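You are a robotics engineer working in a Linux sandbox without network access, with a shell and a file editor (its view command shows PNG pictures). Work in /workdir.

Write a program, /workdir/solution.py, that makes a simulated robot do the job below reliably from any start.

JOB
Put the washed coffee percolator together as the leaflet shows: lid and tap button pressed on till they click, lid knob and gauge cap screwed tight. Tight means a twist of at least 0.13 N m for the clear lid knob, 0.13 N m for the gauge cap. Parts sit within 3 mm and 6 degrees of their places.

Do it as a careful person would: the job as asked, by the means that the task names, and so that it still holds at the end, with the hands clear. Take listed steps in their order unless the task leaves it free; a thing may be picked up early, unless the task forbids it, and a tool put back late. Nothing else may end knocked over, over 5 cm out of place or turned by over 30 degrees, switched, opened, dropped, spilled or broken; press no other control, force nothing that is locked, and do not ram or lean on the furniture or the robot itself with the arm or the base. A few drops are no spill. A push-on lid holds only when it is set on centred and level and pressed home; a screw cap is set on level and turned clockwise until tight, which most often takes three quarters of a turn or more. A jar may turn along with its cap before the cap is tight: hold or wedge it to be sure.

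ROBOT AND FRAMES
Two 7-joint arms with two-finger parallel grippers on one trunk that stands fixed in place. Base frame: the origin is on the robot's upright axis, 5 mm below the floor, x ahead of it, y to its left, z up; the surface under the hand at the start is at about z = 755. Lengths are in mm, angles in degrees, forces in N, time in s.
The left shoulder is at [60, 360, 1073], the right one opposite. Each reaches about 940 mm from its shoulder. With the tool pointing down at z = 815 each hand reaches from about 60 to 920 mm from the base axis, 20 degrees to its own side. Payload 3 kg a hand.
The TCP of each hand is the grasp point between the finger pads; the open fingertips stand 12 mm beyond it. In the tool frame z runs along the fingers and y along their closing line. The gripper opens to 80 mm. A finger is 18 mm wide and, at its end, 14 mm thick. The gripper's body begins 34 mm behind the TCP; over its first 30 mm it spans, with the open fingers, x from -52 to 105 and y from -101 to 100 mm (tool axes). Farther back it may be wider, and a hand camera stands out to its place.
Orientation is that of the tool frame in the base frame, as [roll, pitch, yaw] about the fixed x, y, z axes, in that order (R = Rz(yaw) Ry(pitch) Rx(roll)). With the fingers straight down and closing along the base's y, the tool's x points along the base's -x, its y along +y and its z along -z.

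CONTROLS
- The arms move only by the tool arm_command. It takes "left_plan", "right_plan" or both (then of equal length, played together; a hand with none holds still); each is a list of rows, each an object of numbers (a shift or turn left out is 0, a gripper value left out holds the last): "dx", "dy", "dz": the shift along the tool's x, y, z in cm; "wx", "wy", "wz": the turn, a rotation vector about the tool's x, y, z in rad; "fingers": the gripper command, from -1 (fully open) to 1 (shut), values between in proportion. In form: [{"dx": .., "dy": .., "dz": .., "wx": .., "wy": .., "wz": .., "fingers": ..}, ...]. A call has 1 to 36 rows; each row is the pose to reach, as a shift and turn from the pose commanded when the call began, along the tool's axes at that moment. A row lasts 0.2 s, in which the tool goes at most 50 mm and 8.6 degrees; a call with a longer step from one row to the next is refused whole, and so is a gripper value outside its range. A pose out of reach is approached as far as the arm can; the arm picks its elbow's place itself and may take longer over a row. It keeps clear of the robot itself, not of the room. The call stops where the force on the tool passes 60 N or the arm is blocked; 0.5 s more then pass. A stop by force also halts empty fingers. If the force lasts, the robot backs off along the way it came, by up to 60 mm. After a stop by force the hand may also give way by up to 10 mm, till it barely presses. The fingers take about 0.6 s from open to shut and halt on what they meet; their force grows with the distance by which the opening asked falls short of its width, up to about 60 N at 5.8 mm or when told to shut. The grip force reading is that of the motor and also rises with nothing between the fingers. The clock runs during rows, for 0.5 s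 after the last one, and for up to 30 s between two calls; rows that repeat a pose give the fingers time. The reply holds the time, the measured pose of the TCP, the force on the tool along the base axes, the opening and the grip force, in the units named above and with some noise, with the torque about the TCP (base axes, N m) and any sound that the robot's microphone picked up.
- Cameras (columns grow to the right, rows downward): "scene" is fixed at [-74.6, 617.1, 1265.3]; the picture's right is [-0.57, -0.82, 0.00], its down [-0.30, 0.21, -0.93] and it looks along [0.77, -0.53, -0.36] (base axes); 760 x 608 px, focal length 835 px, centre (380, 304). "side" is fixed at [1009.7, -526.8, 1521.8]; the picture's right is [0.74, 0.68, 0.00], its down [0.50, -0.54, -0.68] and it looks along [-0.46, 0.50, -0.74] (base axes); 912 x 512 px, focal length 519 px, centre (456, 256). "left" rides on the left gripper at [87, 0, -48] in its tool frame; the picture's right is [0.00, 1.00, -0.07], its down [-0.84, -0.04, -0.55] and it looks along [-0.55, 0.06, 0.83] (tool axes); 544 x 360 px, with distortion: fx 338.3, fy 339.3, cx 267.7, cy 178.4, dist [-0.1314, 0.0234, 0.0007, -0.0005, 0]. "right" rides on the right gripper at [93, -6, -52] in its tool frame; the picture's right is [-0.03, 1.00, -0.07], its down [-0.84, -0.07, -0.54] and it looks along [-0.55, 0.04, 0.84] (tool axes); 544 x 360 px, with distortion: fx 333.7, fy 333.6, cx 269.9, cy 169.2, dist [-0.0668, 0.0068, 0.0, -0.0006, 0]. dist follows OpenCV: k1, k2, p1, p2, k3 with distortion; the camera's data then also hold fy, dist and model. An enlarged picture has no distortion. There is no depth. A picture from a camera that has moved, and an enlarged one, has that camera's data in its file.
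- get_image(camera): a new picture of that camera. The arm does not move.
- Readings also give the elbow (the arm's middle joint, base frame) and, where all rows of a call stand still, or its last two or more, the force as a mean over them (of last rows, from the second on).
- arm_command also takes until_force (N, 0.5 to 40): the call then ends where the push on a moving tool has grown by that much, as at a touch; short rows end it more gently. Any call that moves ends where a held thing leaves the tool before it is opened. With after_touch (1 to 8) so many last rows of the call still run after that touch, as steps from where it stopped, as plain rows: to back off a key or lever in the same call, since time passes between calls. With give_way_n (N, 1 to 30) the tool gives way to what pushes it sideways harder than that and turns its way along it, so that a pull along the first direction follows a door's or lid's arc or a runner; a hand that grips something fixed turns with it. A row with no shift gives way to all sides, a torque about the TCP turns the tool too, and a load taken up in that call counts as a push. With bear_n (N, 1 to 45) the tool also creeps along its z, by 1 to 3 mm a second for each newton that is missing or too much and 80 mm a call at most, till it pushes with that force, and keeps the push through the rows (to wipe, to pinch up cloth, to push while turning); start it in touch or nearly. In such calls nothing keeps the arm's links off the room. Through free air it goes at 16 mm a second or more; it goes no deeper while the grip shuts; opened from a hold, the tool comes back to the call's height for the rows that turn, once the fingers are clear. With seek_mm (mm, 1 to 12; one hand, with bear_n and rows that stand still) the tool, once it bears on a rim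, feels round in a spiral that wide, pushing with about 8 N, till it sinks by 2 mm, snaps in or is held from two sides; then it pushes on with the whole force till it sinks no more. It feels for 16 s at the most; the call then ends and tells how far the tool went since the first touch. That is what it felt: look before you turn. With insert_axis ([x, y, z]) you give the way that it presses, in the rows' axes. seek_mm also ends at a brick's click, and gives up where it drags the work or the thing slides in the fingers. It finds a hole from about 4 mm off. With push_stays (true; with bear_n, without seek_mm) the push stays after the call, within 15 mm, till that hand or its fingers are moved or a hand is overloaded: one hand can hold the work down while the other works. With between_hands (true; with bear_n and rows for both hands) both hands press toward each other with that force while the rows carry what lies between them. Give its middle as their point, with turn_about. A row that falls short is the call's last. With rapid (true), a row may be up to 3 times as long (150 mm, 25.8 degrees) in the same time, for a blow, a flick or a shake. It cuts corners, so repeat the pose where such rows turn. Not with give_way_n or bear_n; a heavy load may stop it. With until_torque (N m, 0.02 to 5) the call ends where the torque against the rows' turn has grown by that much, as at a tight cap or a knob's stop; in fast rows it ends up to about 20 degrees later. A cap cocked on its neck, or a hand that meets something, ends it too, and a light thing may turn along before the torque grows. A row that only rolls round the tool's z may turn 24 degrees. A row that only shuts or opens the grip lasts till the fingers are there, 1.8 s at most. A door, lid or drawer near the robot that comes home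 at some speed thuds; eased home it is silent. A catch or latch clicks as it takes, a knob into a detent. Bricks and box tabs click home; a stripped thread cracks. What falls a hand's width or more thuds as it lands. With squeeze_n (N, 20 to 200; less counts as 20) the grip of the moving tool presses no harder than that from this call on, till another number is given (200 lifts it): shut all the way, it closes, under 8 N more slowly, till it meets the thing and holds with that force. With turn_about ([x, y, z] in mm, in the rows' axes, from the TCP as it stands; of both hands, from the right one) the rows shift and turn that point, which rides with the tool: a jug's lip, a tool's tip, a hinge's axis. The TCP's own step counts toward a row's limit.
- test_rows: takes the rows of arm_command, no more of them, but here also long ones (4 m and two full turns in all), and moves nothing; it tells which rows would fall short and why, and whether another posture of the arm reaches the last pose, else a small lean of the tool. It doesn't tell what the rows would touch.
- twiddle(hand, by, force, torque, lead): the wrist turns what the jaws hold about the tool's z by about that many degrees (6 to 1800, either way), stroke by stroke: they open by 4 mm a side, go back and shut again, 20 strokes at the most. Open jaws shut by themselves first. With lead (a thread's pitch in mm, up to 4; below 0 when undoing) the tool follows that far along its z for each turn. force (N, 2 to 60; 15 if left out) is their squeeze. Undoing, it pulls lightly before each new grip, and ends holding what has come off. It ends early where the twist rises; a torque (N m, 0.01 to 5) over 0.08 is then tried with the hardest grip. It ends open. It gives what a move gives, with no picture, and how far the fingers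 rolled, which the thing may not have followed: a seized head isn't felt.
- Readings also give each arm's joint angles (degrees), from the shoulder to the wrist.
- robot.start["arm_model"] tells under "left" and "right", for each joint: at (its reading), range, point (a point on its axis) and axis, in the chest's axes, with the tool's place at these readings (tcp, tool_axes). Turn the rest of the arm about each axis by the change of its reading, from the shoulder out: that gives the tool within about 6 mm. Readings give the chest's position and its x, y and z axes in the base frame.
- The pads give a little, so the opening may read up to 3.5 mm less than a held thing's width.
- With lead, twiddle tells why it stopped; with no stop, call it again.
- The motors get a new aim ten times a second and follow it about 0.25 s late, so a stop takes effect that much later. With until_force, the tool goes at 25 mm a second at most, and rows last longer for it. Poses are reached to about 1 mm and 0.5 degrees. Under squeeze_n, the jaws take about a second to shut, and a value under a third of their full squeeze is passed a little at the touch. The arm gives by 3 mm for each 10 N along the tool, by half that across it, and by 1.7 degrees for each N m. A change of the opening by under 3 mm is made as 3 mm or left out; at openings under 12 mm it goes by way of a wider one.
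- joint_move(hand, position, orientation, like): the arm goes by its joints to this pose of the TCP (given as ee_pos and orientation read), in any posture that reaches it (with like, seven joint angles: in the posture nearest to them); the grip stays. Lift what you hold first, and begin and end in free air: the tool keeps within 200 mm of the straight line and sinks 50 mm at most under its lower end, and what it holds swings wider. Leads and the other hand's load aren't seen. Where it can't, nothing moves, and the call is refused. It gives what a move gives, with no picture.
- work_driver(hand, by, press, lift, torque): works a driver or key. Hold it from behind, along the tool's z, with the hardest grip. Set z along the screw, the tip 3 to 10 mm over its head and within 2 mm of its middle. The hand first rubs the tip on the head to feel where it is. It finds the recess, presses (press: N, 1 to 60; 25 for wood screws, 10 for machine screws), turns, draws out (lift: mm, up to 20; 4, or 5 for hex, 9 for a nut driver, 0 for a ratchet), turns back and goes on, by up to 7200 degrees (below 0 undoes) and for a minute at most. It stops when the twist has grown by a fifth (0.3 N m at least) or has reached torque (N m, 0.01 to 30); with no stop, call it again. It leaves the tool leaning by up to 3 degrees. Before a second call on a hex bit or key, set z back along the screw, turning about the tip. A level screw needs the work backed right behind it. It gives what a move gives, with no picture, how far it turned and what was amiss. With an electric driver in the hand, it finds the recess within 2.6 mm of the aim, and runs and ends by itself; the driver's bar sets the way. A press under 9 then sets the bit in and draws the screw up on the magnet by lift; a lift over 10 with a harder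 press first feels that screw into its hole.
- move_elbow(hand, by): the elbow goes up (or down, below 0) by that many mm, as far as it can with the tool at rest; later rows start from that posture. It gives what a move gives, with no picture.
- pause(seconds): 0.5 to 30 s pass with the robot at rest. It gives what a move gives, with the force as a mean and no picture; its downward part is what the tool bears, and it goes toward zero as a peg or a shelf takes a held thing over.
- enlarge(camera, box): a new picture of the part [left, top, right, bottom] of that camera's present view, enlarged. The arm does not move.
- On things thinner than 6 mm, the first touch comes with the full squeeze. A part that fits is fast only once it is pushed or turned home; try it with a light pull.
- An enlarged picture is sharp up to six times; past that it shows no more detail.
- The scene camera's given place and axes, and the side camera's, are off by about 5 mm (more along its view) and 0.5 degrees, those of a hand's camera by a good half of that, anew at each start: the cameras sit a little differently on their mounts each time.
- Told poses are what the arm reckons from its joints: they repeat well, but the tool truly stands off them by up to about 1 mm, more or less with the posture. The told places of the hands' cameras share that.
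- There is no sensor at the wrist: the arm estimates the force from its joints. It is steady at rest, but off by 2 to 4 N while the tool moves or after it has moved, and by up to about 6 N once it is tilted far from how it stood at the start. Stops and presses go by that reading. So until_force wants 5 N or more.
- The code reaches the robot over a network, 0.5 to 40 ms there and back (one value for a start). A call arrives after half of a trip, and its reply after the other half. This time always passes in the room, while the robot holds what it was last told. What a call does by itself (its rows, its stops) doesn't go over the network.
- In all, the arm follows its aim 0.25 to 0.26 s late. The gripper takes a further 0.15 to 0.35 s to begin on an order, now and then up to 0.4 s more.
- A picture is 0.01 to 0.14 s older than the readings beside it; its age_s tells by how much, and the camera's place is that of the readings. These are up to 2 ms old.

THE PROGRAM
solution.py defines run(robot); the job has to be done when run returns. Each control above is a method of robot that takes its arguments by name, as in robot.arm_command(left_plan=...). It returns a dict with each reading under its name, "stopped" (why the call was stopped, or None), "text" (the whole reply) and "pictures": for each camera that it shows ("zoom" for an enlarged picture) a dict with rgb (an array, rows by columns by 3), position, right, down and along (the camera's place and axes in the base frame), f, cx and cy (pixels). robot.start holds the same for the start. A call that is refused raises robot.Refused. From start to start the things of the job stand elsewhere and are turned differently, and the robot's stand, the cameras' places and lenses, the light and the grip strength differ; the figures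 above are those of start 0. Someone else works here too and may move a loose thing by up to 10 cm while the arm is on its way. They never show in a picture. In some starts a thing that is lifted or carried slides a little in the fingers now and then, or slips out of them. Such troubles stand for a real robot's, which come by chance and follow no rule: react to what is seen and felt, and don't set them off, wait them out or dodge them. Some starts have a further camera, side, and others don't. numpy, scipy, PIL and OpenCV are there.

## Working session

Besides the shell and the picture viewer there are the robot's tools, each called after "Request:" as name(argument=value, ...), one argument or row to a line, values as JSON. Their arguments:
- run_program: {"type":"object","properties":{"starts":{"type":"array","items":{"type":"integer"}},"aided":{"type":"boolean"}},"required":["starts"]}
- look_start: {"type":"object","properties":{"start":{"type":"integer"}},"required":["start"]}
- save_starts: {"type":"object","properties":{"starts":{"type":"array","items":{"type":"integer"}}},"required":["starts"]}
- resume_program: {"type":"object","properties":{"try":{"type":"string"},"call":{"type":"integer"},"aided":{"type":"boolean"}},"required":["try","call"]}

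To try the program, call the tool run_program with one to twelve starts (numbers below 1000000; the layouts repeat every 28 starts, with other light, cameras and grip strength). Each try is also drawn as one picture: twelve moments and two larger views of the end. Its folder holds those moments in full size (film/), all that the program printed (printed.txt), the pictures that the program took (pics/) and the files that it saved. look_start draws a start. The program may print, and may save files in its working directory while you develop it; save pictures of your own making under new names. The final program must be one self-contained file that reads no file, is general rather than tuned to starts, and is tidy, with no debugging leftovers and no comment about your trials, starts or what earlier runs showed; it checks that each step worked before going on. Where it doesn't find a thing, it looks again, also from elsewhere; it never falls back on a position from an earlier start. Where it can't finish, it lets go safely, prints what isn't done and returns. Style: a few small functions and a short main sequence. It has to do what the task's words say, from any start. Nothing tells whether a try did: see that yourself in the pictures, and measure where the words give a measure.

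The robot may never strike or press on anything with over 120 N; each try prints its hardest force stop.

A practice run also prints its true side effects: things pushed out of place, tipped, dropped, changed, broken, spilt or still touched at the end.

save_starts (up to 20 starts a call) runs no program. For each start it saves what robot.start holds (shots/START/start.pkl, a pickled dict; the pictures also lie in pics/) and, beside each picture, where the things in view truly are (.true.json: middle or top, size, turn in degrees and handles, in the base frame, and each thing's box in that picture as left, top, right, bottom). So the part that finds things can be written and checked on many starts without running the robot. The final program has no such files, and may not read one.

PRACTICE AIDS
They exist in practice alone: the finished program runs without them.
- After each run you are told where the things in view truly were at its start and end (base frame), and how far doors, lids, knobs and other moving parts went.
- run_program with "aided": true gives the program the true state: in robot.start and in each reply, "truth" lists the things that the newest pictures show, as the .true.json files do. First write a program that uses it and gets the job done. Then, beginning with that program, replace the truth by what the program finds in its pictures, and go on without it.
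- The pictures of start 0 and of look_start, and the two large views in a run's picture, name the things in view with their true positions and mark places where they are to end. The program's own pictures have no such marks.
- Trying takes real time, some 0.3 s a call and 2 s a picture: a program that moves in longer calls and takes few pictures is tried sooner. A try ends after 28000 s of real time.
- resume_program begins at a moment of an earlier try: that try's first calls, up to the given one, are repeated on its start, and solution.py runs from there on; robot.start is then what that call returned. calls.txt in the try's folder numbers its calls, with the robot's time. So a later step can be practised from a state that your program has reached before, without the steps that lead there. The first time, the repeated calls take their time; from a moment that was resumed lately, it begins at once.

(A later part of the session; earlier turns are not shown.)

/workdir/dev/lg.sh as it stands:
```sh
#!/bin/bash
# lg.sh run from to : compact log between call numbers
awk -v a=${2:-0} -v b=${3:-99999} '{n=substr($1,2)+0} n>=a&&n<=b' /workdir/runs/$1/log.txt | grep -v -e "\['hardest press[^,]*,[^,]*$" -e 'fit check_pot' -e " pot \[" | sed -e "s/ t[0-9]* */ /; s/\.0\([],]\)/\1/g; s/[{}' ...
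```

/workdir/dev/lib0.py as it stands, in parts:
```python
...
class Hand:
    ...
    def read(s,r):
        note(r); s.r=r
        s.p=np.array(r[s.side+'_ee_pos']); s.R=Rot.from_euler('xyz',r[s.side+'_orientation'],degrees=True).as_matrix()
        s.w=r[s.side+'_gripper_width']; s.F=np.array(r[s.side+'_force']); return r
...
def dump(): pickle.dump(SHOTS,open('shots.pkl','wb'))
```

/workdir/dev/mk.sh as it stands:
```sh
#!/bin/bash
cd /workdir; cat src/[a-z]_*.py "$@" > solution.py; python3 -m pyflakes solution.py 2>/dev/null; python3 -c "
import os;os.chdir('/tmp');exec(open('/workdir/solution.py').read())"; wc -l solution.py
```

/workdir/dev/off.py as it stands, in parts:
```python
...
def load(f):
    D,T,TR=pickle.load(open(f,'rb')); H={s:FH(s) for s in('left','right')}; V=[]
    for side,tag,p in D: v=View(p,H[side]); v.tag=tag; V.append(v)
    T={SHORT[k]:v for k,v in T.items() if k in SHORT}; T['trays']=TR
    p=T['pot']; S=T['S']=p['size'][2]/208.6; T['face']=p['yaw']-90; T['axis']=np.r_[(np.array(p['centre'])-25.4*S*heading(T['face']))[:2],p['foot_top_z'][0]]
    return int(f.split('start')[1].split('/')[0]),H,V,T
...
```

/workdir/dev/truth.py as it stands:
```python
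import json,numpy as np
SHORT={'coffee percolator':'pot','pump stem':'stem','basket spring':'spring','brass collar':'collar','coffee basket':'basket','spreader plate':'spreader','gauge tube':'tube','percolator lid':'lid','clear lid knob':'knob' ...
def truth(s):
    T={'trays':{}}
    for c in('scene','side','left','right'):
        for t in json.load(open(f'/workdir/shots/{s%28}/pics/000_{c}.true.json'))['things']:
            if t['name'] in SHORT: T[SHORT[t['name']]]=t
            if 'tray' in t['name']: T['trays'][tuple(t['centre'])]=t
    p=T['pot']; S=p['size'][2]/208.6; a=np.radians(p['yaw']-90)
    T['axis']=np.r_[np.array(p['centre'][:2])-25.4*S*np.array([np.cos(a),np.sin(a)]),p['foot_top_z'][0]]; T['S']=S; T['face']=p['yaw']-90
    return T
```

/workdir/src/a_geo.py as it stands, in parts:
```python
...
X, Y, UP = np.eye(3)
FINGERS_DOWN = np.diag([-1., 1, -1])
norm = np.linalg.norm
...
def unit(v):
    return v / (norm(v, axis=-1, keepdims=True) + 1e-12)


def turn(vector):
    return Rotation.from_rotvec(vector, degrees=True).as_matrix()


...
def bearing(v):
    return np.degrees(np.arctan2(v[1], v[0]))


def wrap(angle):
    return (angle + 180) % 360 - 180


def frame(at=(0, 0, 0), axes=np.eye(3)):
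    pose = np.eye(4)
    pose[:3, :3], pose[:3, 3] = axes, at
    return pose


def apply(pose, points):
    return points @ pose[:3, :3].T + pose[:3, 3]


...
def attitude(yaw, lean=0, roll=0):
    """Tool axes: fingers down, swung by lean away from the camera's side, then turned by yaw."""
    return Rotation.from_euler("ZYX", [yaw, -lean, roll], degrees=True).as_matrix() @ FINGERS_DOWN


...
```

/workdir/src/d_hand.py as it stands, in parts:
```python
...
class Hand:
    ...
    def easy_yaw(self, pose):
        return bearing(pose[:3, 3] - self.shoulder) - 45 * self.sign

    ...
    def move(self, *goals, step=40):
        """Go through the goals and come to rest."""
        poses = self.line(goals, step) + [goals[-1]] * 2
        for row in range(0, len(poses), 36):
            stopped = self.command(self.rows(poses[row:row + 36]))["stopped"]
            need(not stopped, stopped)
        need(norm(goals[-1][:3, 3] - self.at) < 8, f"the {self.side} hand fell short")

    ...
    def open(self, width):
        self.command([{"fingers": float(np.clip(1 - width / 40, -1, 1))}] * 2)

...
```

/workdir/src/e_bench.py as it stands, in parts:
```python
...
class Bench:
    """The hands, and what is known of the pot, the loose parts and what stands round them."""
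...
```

View /workdir/runs/024_start20/film.png

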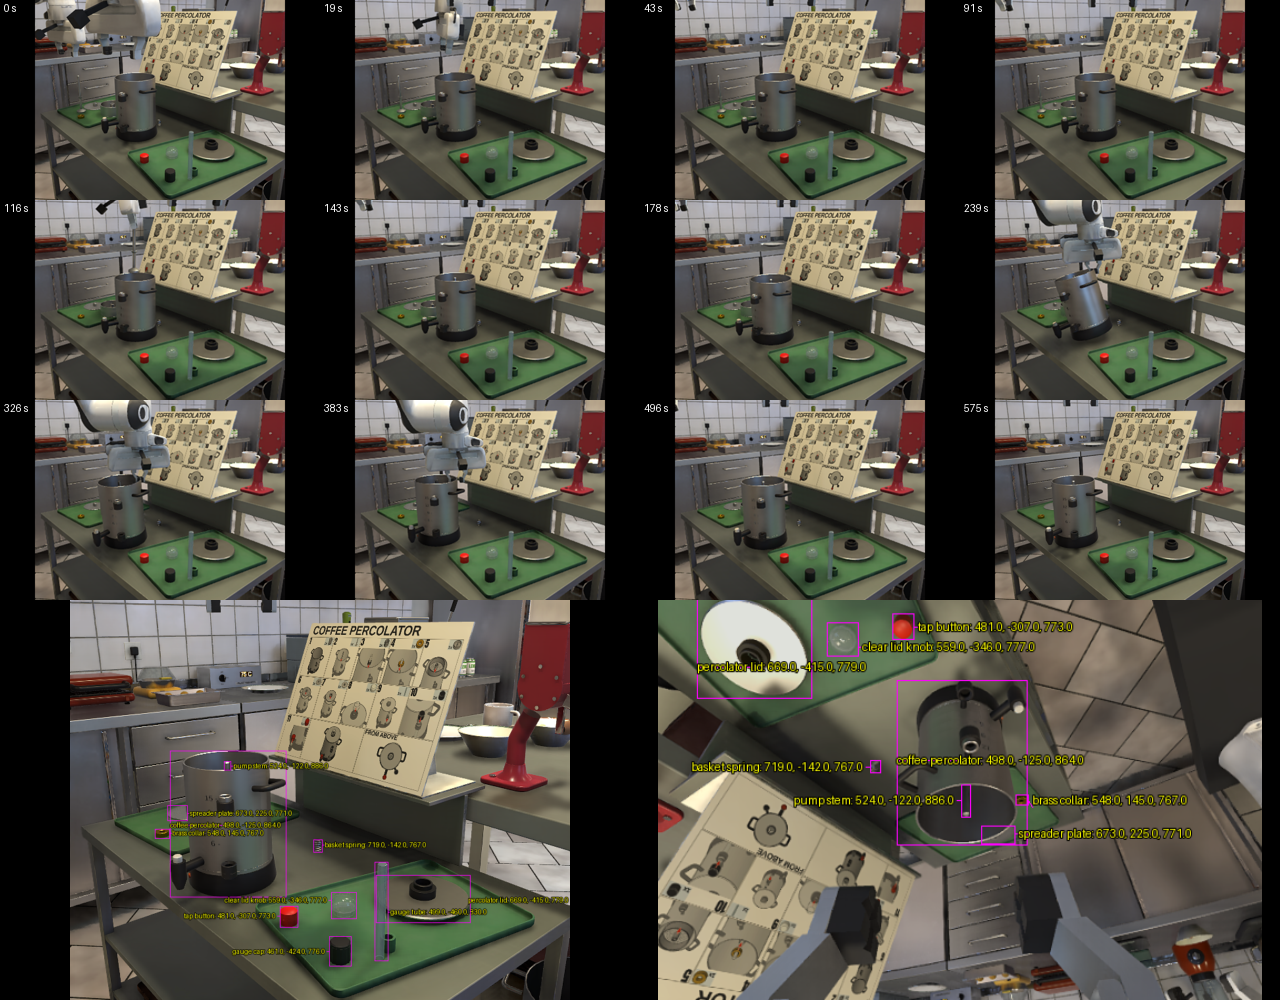

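```bash
cd /workdir && for r in 024_start6 024_start12 024_start0; do grep -h "search SPRING\|take_hold SPRING\|squeeze_n': [46]" runs/$r/log.txt | tail -7 | cut -c1-150; echo; done; python3 - <<'E'
import json,glob,collections
for s in range(28):
    T={}
    for f in glob.glob(f'shots/{s}/**/*.true.json',recursive=True):
        d=json.load(open(f)); d=d if isinstance(d,list) else d.get('things',d)
        for t in d: T[t['name']]=t
    if 'coffee percolator' not in T: continue
    z=T['coffee percolator']['foot_top_z'][0]
    print(s,[(n.split()[-1],t['foot_top_z'][0]-z,t.get('tilt')) for n,t in T.items() if n.split()[-1] in 'stem spring collar basket plate tube lid knob cap button'.split() and (abs(t['foot_top_z'][0]-z-4)>1 or t.get('tilt'))],end=' ')
E
python3 dev/mont.py 2>&1 | head -3; cat dev/mont.py | head -20
```

```text
#157 t248  fit take_hold SPRING [0.63 0.71] d [ 2.33  0.62 -2.77] at [808.4 255.5 765.1] tilt 0.4 true [807.0, 255.0, 768.0] tilt 0 z[759.0, 778.0] ya
#157 t248  fit take_hold SPRING [0.61 0.72] d [ 0.12  0.03 -0.12] at [808.5 255.5 765. ] tilt 0.0 true [807.0, 255.0, 768.0] tilt 0 z[759.0, 778.0] ya
#198 t287  search SPRING 0.18 [ 723. -236.  769.] tilt 0 true [807.0, 255.0, 768.0] tilt 0 z[759.0, 778.0] yaw 84.0
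#210 t333    right {'squeeze_n': 45} [ 718.8 -218.6  879.8] yaw 60 F [-2.7, 0.5, -0.7] Tz -0.04 w 10.3 ['hardest press of base, trunk or arm so far: 6
#224 t356  fit take_hold SPRING [0.44 0.47] d [ 2.48 -1.3  -2.14] at [ 725.5 -236.9  766.6] tilt 1.2 true [807.0, 255.0, 768.0] tilt 0 z[759.0, 778.0]
#224 t356  fit take_hold SPRING [0.46 0.46] d [0.08 0.08 0.02] at [ 725.5 -236.8  766.6] tilt 0.0 true [807.0, 255.0, 768.0] tilt 0 z[759.0, 778.0] ya
#230 t365    right {'squeeze_n': 45} [ 726.  -236.2  774.7] yaw 75 F [-2.0, 0.6, -0.4] Tz -0.09 w 18.2 ['hardest press of base, trunk or arm so far: 6

#128 t205  fit take_hold SPRING [0.51 0.48] d [-0.56 -0.25 -0.61] at [743.5 214.8 761.9] tilt 0.0 true [745.0, 214.0, 763.0] tilt 0 z[753.0, 773.0] ya
#163 t235  search SPRING 0.22 [744. 214. 763.] tilt 0 true [745.0, 214.0, 763.0] tilt 0 z[753.0, 773.0] yaw -56.0
#169 t274  fit take_hold SPRING [0.55 0.48] d [ 0.    0.56 -0.24] at [743.8 214.9 762.4] tilt 1.5 true [745.0, 214.0, 763.0] tilt 0 z[753.0, 773.0] ya
#169 t274  fit take_hold SPRING [0.53 0.47] d [-0.28 -0.13 -0.25] at [743.5 214.8 762.1] tilt 0.0 true [745.0, 214.0, 763.0] tilt 0 z[753.0, 773.0] ya
#174 t282    left {'squeeze_n': 45} [744.2 214.3 769.2] yaw -150 F [0.5, 0.7, 1.6] Tz 0.15 w 16.4 
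#223 t336  search SPRING 0.08 [802. 363. 761.] tilt 0 true [800.0, 362.0, 764.0] tilt 2 z[754.0, 774.0] yaw 46.0
#223 t336  search SPRING 0.13 [ 593. -232.  758.] tilt 90 true [800.0, 362.0, 764.0] tilt 2 z[754.0, 774.0] yaw 46.0

#187 t275  fit take_hold SPRING [0.16 0.13] d [-0.57 -0.78 -0.15] at [421.2  83.6 767.2] tilt 88.5 true [634.0, 41.0, 806.0] tilt 90 z[796.0, 816.0] y
#226 t311  search SPRING 0.10 [566.  57. 765.] tilt 0 true [634.0, 41.0, 806.0] tilt 90 z[796.0, 816.0] yaw -8.0
#226 t311  search SPRING 0.15 [ 444. -156.  768.] tilt 90 true [634.0, 41.0, 806.0] tilt 90 z[796.0, 816.0] yaw -8.0
#232 t350  fit take_hold SPRING [0.2  0.26] d [-4.05 -3.24  0.69] at [ 439.5 -158.8  768.7] tilt 91.4 true [634.0, 41.0, 806.0] tilt 90 z[796.0, 816.0
#270 t386  search SPRING 0.07 [887. 317. 771.] tilt 0 true [634.0, 41.0, 806.0] tilt 90 z[796.0, 816.0] yaw -8.0
#270 t386  search SPRING 0.10 [ 464. -248.  768.] tilt 90 true [634.0, 41.0, 806.0] tilt 90 z[796.0, 816.0] yaw -8.0
#276 t424  fit take_hold SPRING [0.33 0.19] d [-5.44  1.73 -1.26] at [ 458.8 -246.3  766.4] tilt 90.7 true [634.0, 41.0, 806.0] tilt 90 z[796.0, 816.0

0 [('stem', 6.0, 0), ('spring', 6.0, 0), ('collar', 6.0, 0), ('basket', 6.0, 0), ('plate', 6.0, 0)] 1 [('plate', 3.0, 3)] 2 [] 3 [('plate', 0.0, 5)] 4 [] 5 [] 6 [('stem', -6.0, 92), ('plate', 3.0, 5)] 7 [] 8 [('collar', 6.0, 1)] 9 [] 10 [('stem', 6.0, 0), ('spring', 6.0, 0), ('collar', 6.0, 0), ('basket', 6.0, 0), ('plate', 6.0, 0)] 11 [] 12 [('spring', 6.0, 0)] 13 [('spring', 0.0, 0)] 14 [('spring', 0.0, 0)] 15 [('stem', 5.0, 72), ('spring', 0.0, 0), ('collar', 6.0, 0), ('basket', 6.0, 0), ('plate', 6.0, 0)] 16 [('stem', -10.0, 94)] 17 [('spring', 0.0, 0)] 18 [('plate', 0.0, 5)] 19 [('spring', 0.0, 0)] 20 [('spring', 0.0, 0)] 21 [] 22 [] 23 [] 24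 [] 25 [] 26 [('spring', 0.0, 0)] 27 [] Traceback (most recent call last):
  File "/workdir/dev/mont.py", line 3, in <module>
    out,cols,w=sys.argv[1],int(sys.argv[2]),int(sys.argv[3])
import sys,cv2,numpy as np
# usage: mont.py out cols width files...
out,cols,w=sys.argv[1],int(sys.argv[2]),int(sys.argv[3])
ims=[]
for f in sys.argv[4:]:
    im=cv2.imread(f); im=cv2.resize(im,(w,int(im.shape[0]*w/im.shape[1])),interpolation=cv2.INTER_AREA if w<im.shape[1] else cv2.INTER_CUBIC)
    p=f.split('/'); lab=(p[1][:14]+' ' if len(p)>2 else '')+p[-1][:-4]
    cv2.putText(im,lab,(3,12),0,0.42,(0,0,0),3);cv2.putText(im,lab,(3,12),0,0.42,(0,255,255),1); ims.append(im)
h=max(i.shape[0] for i in ims)
ims=[np.vstack([i,np.zeros((h-i.shape[0],w,3),np.uint8)]) for i in ims]
while len(ims)%cols: ims.append(np.zeros_like(ims[0]))
cv2.imwrite(out,np.vstack([np.hstack(ims[i:i+cols]) for i in range(0,len(ims),cols)]))
```

```bash
cd /workdir && ls runs/024_start24/film runs/024_start25/film | tr '\n' ' '; python3 dev/mont.py /tmp/m.png 3 520 runs/024_start6/film/07* runs/024_start6/film/04* runs/024_start24/film/06* runs/024_start24/film/07* runs/024_start24/film/09* runs/024_start24/film/10*
```

```text
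runs/024_start24/film: 00_0s.png 01_37s.png 02_90s.png 03_137s.png 04_197s.png 05_246s.png 06_340s.png 07_426s.png 08_596s.png 09_817s.png 10_906s.png 11_1033s.png  runs/024_start25/film: 00_0s.png 01_19s.png 02_37s.png 03_57s.png 04_102s.png 05_124s.png 06_158s.png 07_189s.png 08_224s.png 09_287s.png 10_367s.png 11_457s.png 
```

View /tmp/m.png

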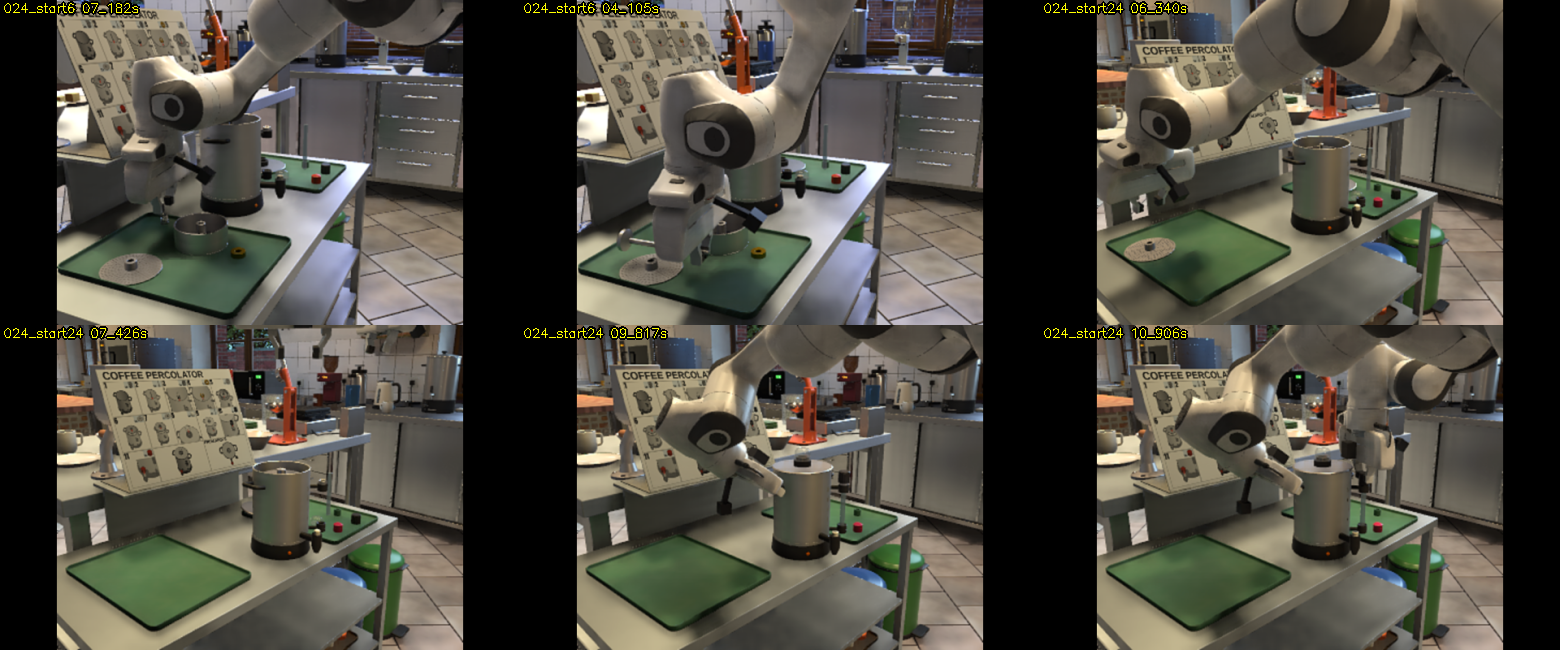

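```bash
cd /workdir && cat > /tmp/exp.py <<'E'
import pickle
def run(robot):
    b=Bench(robot); rng=np.random.default_rng(0); D=[]
    for h in b.hands: h.move(frame([450,350*h.sign,1150],attitude(-45*h.sign)))
    for h in b.hands:
        for k in range(26):
            x,y=rng.uniform(480,700),rng.uniform(60,400)*h.sign
            p=frame([x,y,1060]); yaw=h.easy_yaw(p)+rng.uniform(-130,130); lean=rng.choice([0,0,0,12,23,35,-25])
            try: h.move(frame([x,y,1060],attitude(yaw,lean)))
            except Trouble as e: print(k,e)
            D.append((h.side,h.pose,h.reply[h.side+'_joint angles'],h.reply[h.side+'_elbow']))
        h.move(frame([450,350*h.sign,1150],attitude(-45*h.sign)))
    pickle.dump(D,open('arm.pkl','wb'))
E
dev/mk.sh /tmp/exp.py
```

```text
1198 solution.py
```

Request:
run_program(
  starts=[24],
  aided=true,
)

```text
start 24: the program ran to its end; ended at 221 s after 56 calls; force stops 0; side effects: none; picture: runs/025_start24/film.png
truly, at the start (base frame, mm): coffee percolator middle [661.0, -27.0, 849.0], turned 178.0 degrees; pump stem middle [703.0, 278.0, 830.0], turned -41.0 degrees; basket spring middle [705.0, 131.0, 759.0], turned -95.0 degrees; brass collar middle [879.0, 169.0, 755.0], turned 75.0 degrees; coffee basket middle [780.0, 186.0, 771.0], turned -46.0 degrees; spreader plate middle [872.0, 288.0, 758.0], turned -89.0 degrees; gauge tube middle [678.0, -325.0, 816.0], turned -171.0 degrees; percolator lid middle [776.0, -283.0, 766.0], turned -55.0 degrees; clear lid knob middle [660.0, -227.0, 764.0], turned -53.0 degrees; gauge cap middle [583.0, -314.0, 763.0], turned 105.0 degrees; tap button middle [597.0, -230.0, 761.0], turned 43.0 degrees; green parts tray middle [719.0, -278.0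, 757.0], turned -95.0 degrees; green parts tray middle [796.0, 223.0, 752.0], turned -94.0 degrees; coffee percolator leaflet middle [994.0, -45.0, 1032.0], turned -97.0 degrees
truly, at the end (base frame, mm): coffee percolator middle [661.0, -27.0, 849.0], turned 178.0 degrees; pump stem middle [703.0, 278.0, 830.0], turned -41.0 degrees; basket spring middle [705.0, 131.0, 759.0], turned -95.0 degrees; brass collar middle [879.0, 169.0, 755.0], turned 75.0 degrees; coffee basket middle [780.0, 186.0, 771.0], turned -46.0 degrees; spreader plate middle [872.0, 288.0, 758.0], turned -89.0 degrees; gauge tube middle [678.0, -325.0, 816.0], turned -171.0 degrees; percolator lid middle [776.0, -283.0, 766.0], turned -55.0 degrees; clear lid knob middle [660.0, -227.0, 764.0], turned -53.0 degrees; gauge cap middle [583.0, -314.0, 763.0], turned 105.0 degrees; tap button middle [597.0, -230.0, 761.0], turned 43.0 degrees
```

```bash
cd /workdir && cat > dev/t11.py <<'E'
import pickle,glob
exec(''.join(open(f).read() for f in sorted(glob.glob('/workdir/src/[a-z]_*.py'))))
np.set_printoptions(precision=1, suppress=True, linewidth=200)
S=pickle.load(open('shots/24/start.pkl','rb'))
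def fk(side,q):
    m=S['arm_model'][side]; T=frame(S['chest position']); out=[]
    for p,a,q0,qq in zip(m['point'],m['axis'],m['at'],q):
        p=np.array(p);a=np.array(a); out.append((apply(T,p),T[:3,:3]@a))
        T=T@frame(p,turn(unit(a)*(qq-q0)))@frame(-p)
    return out,apply(T,np.array(m['tcp']))
def model(sh,pose):
    top=apply(pose,-207*UP); z=pose[:3,2]; fore=top-sh
    for _ in range(3):
        wrist=top-88*unit(fore-z*(fore@z)); span=wrist-sh; d=norm(span)
        a=np.degrees(np.arccos(np.clip((d*d+393**2-327**2)/(2*393*d),-1,1)))+12
        fore=turn(a*unit(np.cross(UP,span)))@unit(span)
    return wrist,fore,unit(np.cross(fore,z))
for side,pose,q,el in pickle.load(open('runs/025_start24/arm.pkl','rb'))[::2]:
    o,t=fk(side,q); sh=o[0][0]; sg=1 if side=='left' else -1
    axes=pose[:3,:3]@FINGERS_DOWN; easy=bearing(pose[:3,3]-sh)-45*sg
    w,f,j6=model(sh,pose)
    span=unit(o[5][0]-sh); e=np.array(el)-sh; left=unit(np.cross(UP,span))
    print(side[0],pose[:2,3].round(),'wound %4.0f lean %3.0f'%(wrap(bearing(axes[:,0])-easy),np.degrees(np.arcsin(axes[2,2-2]))),'swivel %5.1f'%np.degrees(np.arctan2(e@left,e@np.cross(span,left))),'wrist err',o[5][0]-w,'j6 err',100*(o[5][1]-j6),np.round(q))
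E
python3 dev/t11.py
```

```text
l [621. 152.] wound -119 lean   0 swivel  -0.7 wrist err [-0.5 -2.  -0.1] j6 err [-0.9  0.3  0. ] [  26.    9.   -5.  108.    1.   62. -165.]
l [641. 244.] wound  113 lean   0 swivel  -4.0 wrist err [-0.2 -4.5  0.4] j6 err [-5.1  0.9 -0.1] [ 35.   9. -25. 110.   4.  62.  65.]
l [641. 119.] wound   94 lean   0 swivel  -8.8 wrist err [-2.6 -9.  -0.3] j6 err [-9.7  3.4  0. ] [ 50.  16. -30. 101.   9.  65.  44.]
l [508. 289.] wound   38 lean  -0 swivel   3.5 wrist err [ 0.6  4.2 -0.5] j6 err [ 4.7 -0.9 -0.1] [ 21. -16. -11. 137.  -4.  58.  -4.]
l [631. 281.] wound   49 lean  23 swivel   0.3 wrist err [ 0.2  0.5 -0.1] j6 err [ 0.3 -0.1  0.2] [ 10.  -3.  -2. 132.  -4.  28.   7.]
l [548. 224.] wound  101 lean  -0 swivel  -0.4 wrist err [ 0.5 -1.2 -0.2] j6 err [-0.6  0.2 -0.1] [ 12.  -6.   4. 128.   1.  59.  56.]
l [610. 175.] wound  -28 lean  -0 swivel   0.5 wrist err [0.3 0.4 0. ] j6 err [ 0.6 -0.2 -0.1] [ 14.   6.   5. 112.  -1.  61. -72.]
l [663. 328.] wound  -68 lean  35 swivel  -4.4 wrist err [ 1.3 -3.2  1.1] j6 err [-3.5 -0.5  1.5] [   3.   22.  -12.   92.   33.   89. -131.]
l [580. 331.] wound  -71 lean  35 swivel  -2.7 wrist err [ 1.2 -3.6  1. ] j6 err [-2.5 -0.5  1. ] [  12.    8.  -20.  111.   30.   85. -136.]
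l [607. 161.] wound   45 lean -25 swivel  -5.9 wrist err [-1.2 -4.7 -0.7] j6 err [-4.8  1.6  2.3] [ 31.  24. -14.  86.   4.  96.  -3.]
l [619. 376.] wound  -16 lean  12 swivel   0.1 wrist err [ 0.5 -1.2  0.3] j6 err [ 0.3  0.  -0.1] [  6.  -0. -10. 122.  13.  53. -71.]
l [700. 383.] wound  -11 lean  35 swivel  -1.6 wrist err [ 2.  -2.9  2.8] j6 err [-0.8 -0.7 -0.1] [  1.  10.  -9. 113.  45.  48. -90.]
l [571. 309.] wound   55 lean -25 swivel   2.5 wrist err [ 0.2  2.4 -0.7] j6 err [ 2.3 -0.2 -1.2] [ -7.  10.  12. 104.   2.  90.   9.]
r [693. -64.] wound   95 lean   0 swivel  -2.4 wrist err [ 0.5 -1.8  0.1] j6 err [-2.1 -1.   0.1] [  21.   28.    5.   81.   -2.   71. -138.]
r [ 676. -340.] wound   -5 lean   0 swivel   3.2 wrist err [ 0.2  3.4 -0.4] j6 err [3.7 0.1 0. ] [ 14.  13. -13. 104.   3.  63. -42.]
r [ 599. -211.] wound  112 lean  23 swivel   2.1 wrist err [-0.3  1.1  0.5] j6 err [ 2.   0.4 -0.8] [  18.   16.   -7.   96.    9.   90. -163.]
r [637. -66.] wound   67 lean  -0 swivel  -2.7 wrist err [ 1.6 -2.7 -0.8] j6 err [-2.8 -1.5  0. ] [  19.   18.    9.   96.   -3.   66. -110.]
r [ 494. -177.] wound  -18 lean -25 swivel  -0.1 wrist err [ 0.2 -0.2 -0.1] j6 err [-0.1 -0.1 -0. ] [ 24.   2.   3. 116. -10.  86. -20.]
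r [ 676. -137.] wound  -98 lean  35 swivel   2.3 wrist err [ 0.2 -0.6  0.1] j6 err [1.8 2.5 0.1] [ 35.  12. -10. 112. -40.  44.  85.]
r [ 604. -158.] wound  -23 lean  12 swivel   0.0 wrist err [ 0.5  0.4 -0. ] j6 err [-0.1 -0.  -0. ] [ 16.   1.   3. 122.   6.  46. -28.]
r [ 602. -262.] wound   90 lean -25 swivel  -0.3 wrist err [ 1.3 -2.3  1. ] j6 err [ 0.  0. -0.] [  17.   -5.   -4.  132.  -30.   40. -111.]
r [ 661. -201.] wound   86 lean   0 swivel   0.5 wrist err [-0.1  0.2 -0.1] j6 err [ 0.3  0.1 -0.1] [  16.   13.   -1.  103.    0.   64. -131.]
r [ 540. -299.] wound  115 lean  35 swivel   1.5 wrist err [0.1 1.8 0.6] j6 err [ 1.2  0.1 -0.8] [   9.   11.   -7.  104.   10.   99. -166.]
r [ 575. -226.] wound  124 lean  23 swivel  -0.1 wrist err [ 0.3 -1.1  0.2] j6 err [0.1 0.  0. ] [  13.   12.    0.  102.    3.   89. -171.]
r [ 674. -234.] wound  -41 lean  23 swivel   0.6 wrist err [-0.3  0.7 -0.7] j6 err [0.8 0.1 0.4] [ 16.   5.  -5. 122.   5.  30.  -8.]
r [ 659. -287.] wound  119 lean  12 swivel   3.3 wrist err [-0.2  3.   0. ] j6 err [ 3.4  0.3 -0.7] [  15.   18.  -10.   95.    6.   79. -168.]
```

```bash
cd /workdir && python3 - <<'E'
import cv2,numpy as np
ims=[cv2.imread(f'runs/{r}/film.png')[600:1000] for r in ('024_start12','024_start24','019_start20')]
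cv2.imwrite('/tmp/m.png',np.vstack(ims))
E
grep -h " pot \[" runs/019_start20/log.txt | tail -1
```

```text
#210 t332  pot [ 489.59 -136.06  756.77] S 1.027 face 160.5 true [ 488.66 -135.49] 757.0 161.0
```

View /tmp/m.png

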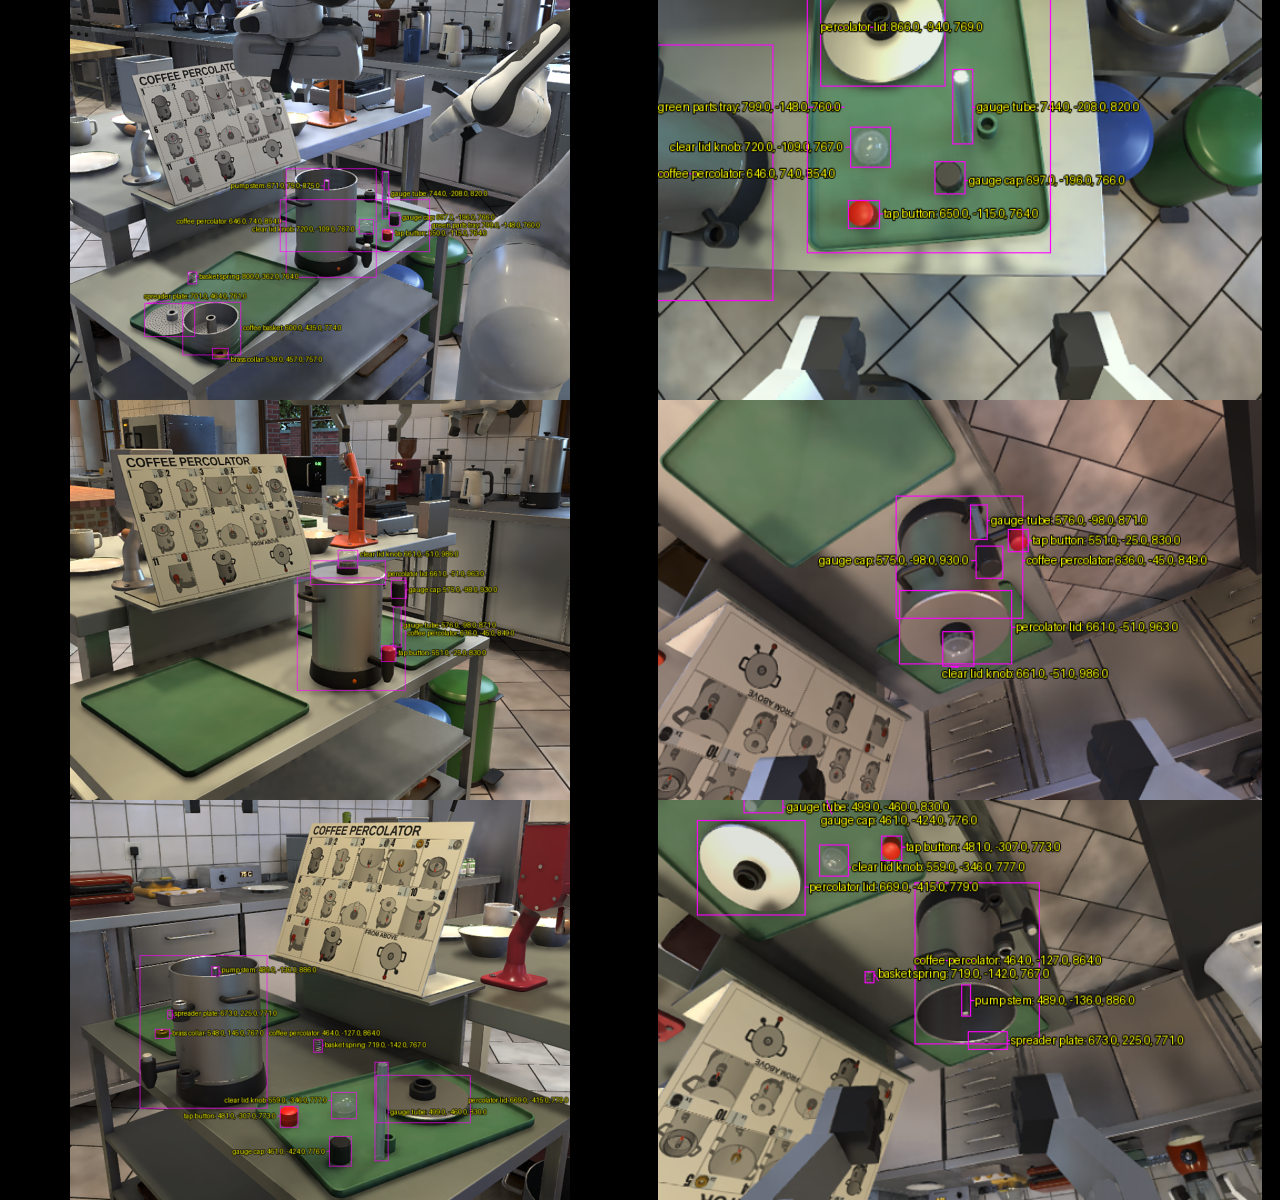

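```bash
cd /workdir && W=230 dev/lg.sh 024_start12 183 240 | grep -v "search [LTKB][IUN]\|search CAP\|SOCKET"; grep "search \(BASKET\|COLLAR\|SPREADER\)" runs/024_start12/log.txt | cut -c1-130; python3 -c "
import cv2;cv2.imwrite('/tmp/m.png',cv2.imread('runs/024_start12/film.png')[200:600])"
```

```text
#185 plan_setting_down left risk 0.08 [793.52 374.37 772.83] [7.77 -6.65 -0.05] up [-59. 0. 249.]
#187 left [779.5 374.8 843.5] yaw 9 F [-0.4 3.7 1.6] Tz 0.05 w 0.0 [stopped in row 7 (left hand): the held thing left the tool; the commanded pose is now the measured one]
#189 == basket spring again
#193 fit shows_at SPRING [0.2] d [-0.69 1.52 -1.93] at [670.6 80.1 871.1] tilt 0.0 true [800 362 764] tilt 2 z[754 774]
#196 fit shows_at SPRING [0.2] d [-0.47 -0.56 -0.76] at [670.9 78. 872.2] tilt 0.0 true [800 362 764] tilt 2 z[754 774]
#223 search BASKET 0.10 [600. 437. 775.] tilt 0 true [600 435 774] tilt 0 z[752 796]
#223 search SPREADER 0.26 [700. 464. 763.] tilt 0 true [701 464 761] tilt 0 z[752 770]
#223 search COLLAR 0.10 [539. 459. 759.] tilt 0 true [539 457 757] tilt 0 z[752 762]
#223 search SPRING 0.08 [802. 363. 761.] tilt 0 true [800 362 764] tilt 2 z[754 774]
#223 search SPRING 0.13 [593. -232. 758.] tilt 90 true [800 362 764] tilt 2 z[754 774]
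#223 plan_pick right risk 2.95 [591.09 -232.61 766.24] [188.26 -45. -0.] up [0. 0. 256.]
#226 right [591.8 -231.8 889.9] yaw -172 F [0.6 0.3 0.4] Tz 0.1 w 30.4 [right hand out of reach approached as far as the arm can: row 6 (row 6: joint 3 6 at its end (1 is at the shoulder); short by 29]
#226 !! TROUBLE the right hand fell short @ [fetch pick take_hold move need] true [800 362 764] tilt 2 z[754 774]
#229 right [591.5 -232.7 1020.4] yaw -172 F [0.8 1.1 0.4] Tz -0.09 w 42.7 [right hand out of reach approached as far as the arm can: row 1 (row 1: joint 7 at its end (1 is at the shoulder); short by 11.0]
#229 == basket spring again
#230 right [591.5 -232.7 1020.4] yaw -172 F [0.9 1.1 0.5] Tz -0.08 w 42.7 [right hand out of reach approached as far as the arm can: row 1 (row 1: joint 7 at its end (1 is at the shoulder); short by 11.0]
#230 !! TROUBLE the right hand fell short @ [g check_pot park move need] true [800 362 764] tilt 2 z[754 774]
#232 right [591.5 -232.7 1020.4] yaw -172 F [0.9 1.3 0.5] Tz -0.1 w 54.6 [right hand out of reach approached as far as the arm can: row 1 (row 1: joint 7 at its end (1 is at the shoulder); short by 11.0]
#58 t59  search BASKET 0.27 [694. 339. 775.] tilt 0 true [695.0, 338.0, 774.0] tilt 0 z[752.0, 796.0] yaw -136.0
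#58 t59  search SPREADER 0.33 [857. 278. 762.] tilt 0 true [858.0, 278.0, 761.0] tilt 0 z[752.0, 770.0] yaw -103.0
#58 t59  search COLLAR 0.43 [824. 442. 759.] tilt 0 true [826.0, 441.0, 757.0] tilt 0 z[752.0, 762.0] yaw 102.0
#163 t235  search BASKET 0.28 [694. 339. 775.] tilt 0 true [695.0, 338.0, 774.0] tilt 0 z[752.0, 796.0] yaw -136.0
#163 t235  search SPREADER 0.31 [857. 278. 762.] tilt 0 true [858.0, 278.0, 761.0] tilt 0 z[752.0, 770.0] yaw -103.0
#163 t235  search COLLAR 0.46 [824. 442. 759.] tilt 0 true [826.0, 441.0, 757.0] tilt 0 z[752.0, 762.0] yaw 102.0
#223 t336  search BASKET 0.10 [600. 437. 775.] tilt 0 true [600.0, 435.0, 774.0] tilt 0 z[752.0, 796.0] yaw -9.0
#223 t336  search SPREADER 0.26 [700. 464. 763.] tilt 0 true [701.0, 464.0, 761.0] tilt 0 z[752.0, 770.0] yaw 2.0
#223 t336  search COLLAR 0.10 [539. 459. 759.] tilt 0 true [539.0, 457.0, 757.0] tilt 0 z[752.0, 762.0] yaw -119.0
```

View /tmp/m.png

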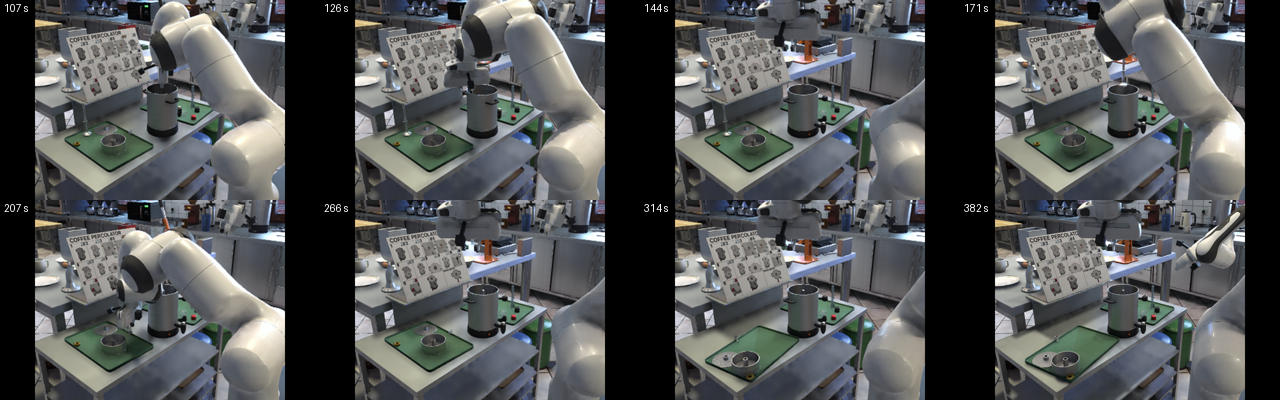

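```bash
cd /workdir && cat dev/t9.py dev/off.py dev/t10.py
```

```text
exec(open('dev/off.py').read())
NM={LID:'lid',STEM:'stem',BASKET:'basket',SPREADER:'spreader',TUBE:'tube',BUTTON:'button',KNOB:'knob',COLLAR:'collar',CAP:'cap',SOCKET:'tube',SPRING:'spring'}
_search=search
def search(b,st,shape,tilts):
    r=_search(b,st,shape,tilts); o.append('%s %.2f %2.0f'%(NM[shape][:4],r[0],norm((apply(r[1],shape.middle)-T[NM[shape]]['centre'])[:2 if shape is SOCKET else 3]))); return r
for f in RUNS[int(sys.argv[1])::2]:
    s,H,V,T,pot,S=loadcal(f); t0=time.time(); o=[]
    b=Bench.__new__(Bench); b.hands=list(H.values()); b.pot=pot; b.trays=[]; b.fitted=[]; b.loose={}; b.surveys=0; b.park=lambda:0
    for h in b.hands:
        it=iter([v for v in V if v.hand is h and v.tag in('wide','quad')]); h.sign=1; h.move=h.aimed=lambda*a:0; h.look=h.zoom=lambda*a,it=it:next(it)
    find_leaflet(b,[v for v in V if v.tag in('first','cal','watch')]); t=T['leaflet']; n=heading(t['yaw']+90)
    o.append('ledge %.0f'%((b.leaflet@n).min()-(np.array(t['centre'])@n-77.5)))
    survey(b,PARTS[0])
    for P in b.trays:
        for t in T['trays'].values():
            if norm(P.mean(0)[:2]-t['centre'][:2])<120:
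                Q=(P[:,:2]-t['centre'][:2])@turn(UP*t['yaw'])[:2,:2]; e=abs(Q)-np.array(t['size'][:2])/2; o.append('%.0f..%.0f'%(e.min(),e.max()))
    print('%3d'%s,len(b.trays),' | '.join(o),'%.0fs'%(time.time()-t0),flush=True)
import sys,glob,pickle,time; sys.path.insert(0,'dev')
for f in sorted(glob.glob('src/[a-e]_*.py')): exec(open(f).read())
from truth import SHORT
from vis0 import sheet
np.set_printoptions(precision=2, suppress=True, linewidth=200)
class FH:
    def __init__(s,side): s.side=side; s.mount=np.eye(4); s.bias=np.zeros(3)
RUNS=sorted(glob.glob('runs/01[34]*/survey.pkl'),key=lambda f:int(f.split('start')[1].split('/')[0]))
def load(f):
    D,T,TR=pickle.load(open(f,'rb')); H={s:FH(s) for s in('left','right')}; V=[]
    for side,tag,p in D: v=View(p,H[side]); v.tag=tag; V.append(v)
    T={SHORT[k]:v for k,v in T.items() if k in SHORT}; T['trays']=TR
    p=T['pot']; S=T['S']=p['size'][2]/208.6; T['face']=p['yaw']-90; T['axis']=np.r_[(np.array(p['centre'])-25.4*S*heading(T['face']))[:2],p['foot_top_z'][0]]
    return int(f.split('start')[1].split('/')[0]),H,V,T
def paint(view,items,zoom=1):
    im=cv2.resize(view.rgb[...,::-1],None,fx=zoom,fy=zoom,interpolation=cv2.INTER_CUBIC)
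    for shape,pose in items:
        for p in view.trace(view.outline(shape,view.camera@pose,8/zoom),view.camera@pose)[0]:
            if abs(p).max()<3000: cv2.circle(im,tuple(np.round(((p+.5)*zoom-.5)*16).astype(int).tolist()),14,(255,0,255),-1,cv2.LINE_AA,4)
    return im[::-1,::-1].copy()
def loadcal(f):
    s,H,V,T=load(f); pot,M=pickle.load(open('dev/cal.pkl','rb'))[s]
    for k,h in H.items(): h.mount,h.bias=M[k]
    return s,H,V,T,pot,norm(pot[:3,0])
# planner on true layouts
import sys,glob,pickle,time; sys.path.insert(0,'dev')
for f in sorted(glob.glob('src/[a-z]_*.py')): exec(open(f).read())
from truth import truth
NM={LID:'lid',STEM:'stem',BASKET:'basket',SPREADER:'spreader',TUBE:'tube',BUTTON:'button',KNOB:'knob',COLLAR:'collar',CAP:'cap',SPRING:'spring'}
class Rb: pass
def bench_of(s):
    T=truth(s); r=Rb(); r.start=pickle.load(open(f'shots/{s}/start.pkl','rb')); b=Bench(r); S=T['S']
    b.pot=frame(T['axis'],S*turn(UP*(T['face'] if abs(wrap(T['face']-180))<30 else 180))); z=T['axis'][2]
    if 'leaflet' in T: t=T['leaflet']; n=heading(t['yaw']+90); c=np.array(t['centre'])-77.5*n; c[2]=z+151; b.leaflet=apply(frame(c,turn(UP*(t['yaw']+90))),LEAFLET)
    else: b.leaflet=LEAFLET+T['axis']+[180,0,151]
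    b.trays=[np.r_[t['centre'][:2],z+12]+np.array([(1,1,0),(1,-1,0),(-1,-1,0),(-1,1,0)])*np.array(t['size'])/2@turn(-UP*t['yaw']) for t in T['trays'].values()]
    b.loose={k:frame([*T[n]['centre'][:2],T[n]['centre'][2]-S*k.height/2],S*np.eye(3)) for k,n in NM.items() if n in T and T[n]['tilt']<30}
    return b
if __name__=='__main__':
  rng=np.random.default_rng(int(sys.argv[1])); mode=sys.argv[2]
  for s in map(int,sys.argv[3:]):
    b=bench_of(s); o=[]; t0=time.time()
    for part in PARTS:
        if part.shape in b.loose and (mode=='0' or int(mode) in part.tilts):
            pose=b.loose[part.shape]
            if mode!='0':
                ax=b.scale*turn(rng.uniform(0,360)*UP)@turn((part.tilts[0] if mode=='90' else 180)*Y)
                pose=b.loose[part.shape]=frame(pose[:3,3]-ax@part.shape.middle*[1,1,0]-(part.shape.cloud@ax[2]).min()*UP,ax)
            p=plan_pick(b,part,plan_insertion); held=inv(p.way[0])@pose; q=plan_insertion(b,p.hand,Load(part,held,pose))
            o.append('%s%s%.0f %.1f/%.1f +%.0f'%(NM[part.shape][:4]+':' if mode!='0' else '',p.hand.side[0],p.hand.angles(p.way[0])[1],min(99,p.risk-q.risk),min(99,q.risk),(q.way[0]@held-b.place(part,part.rest-3))[2,3]))
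            if mode!='0' and p.risk>5: o[-1]+=' SD%.1f'%plan_pick(b,part,plan_setting_down).risk
        b.loose.pop(part.shape,None); b.fitted.append(part)
    print('%2d'%s,'|'.join(o),'%.0fs'%(time.time()-t0),flush=True)
```

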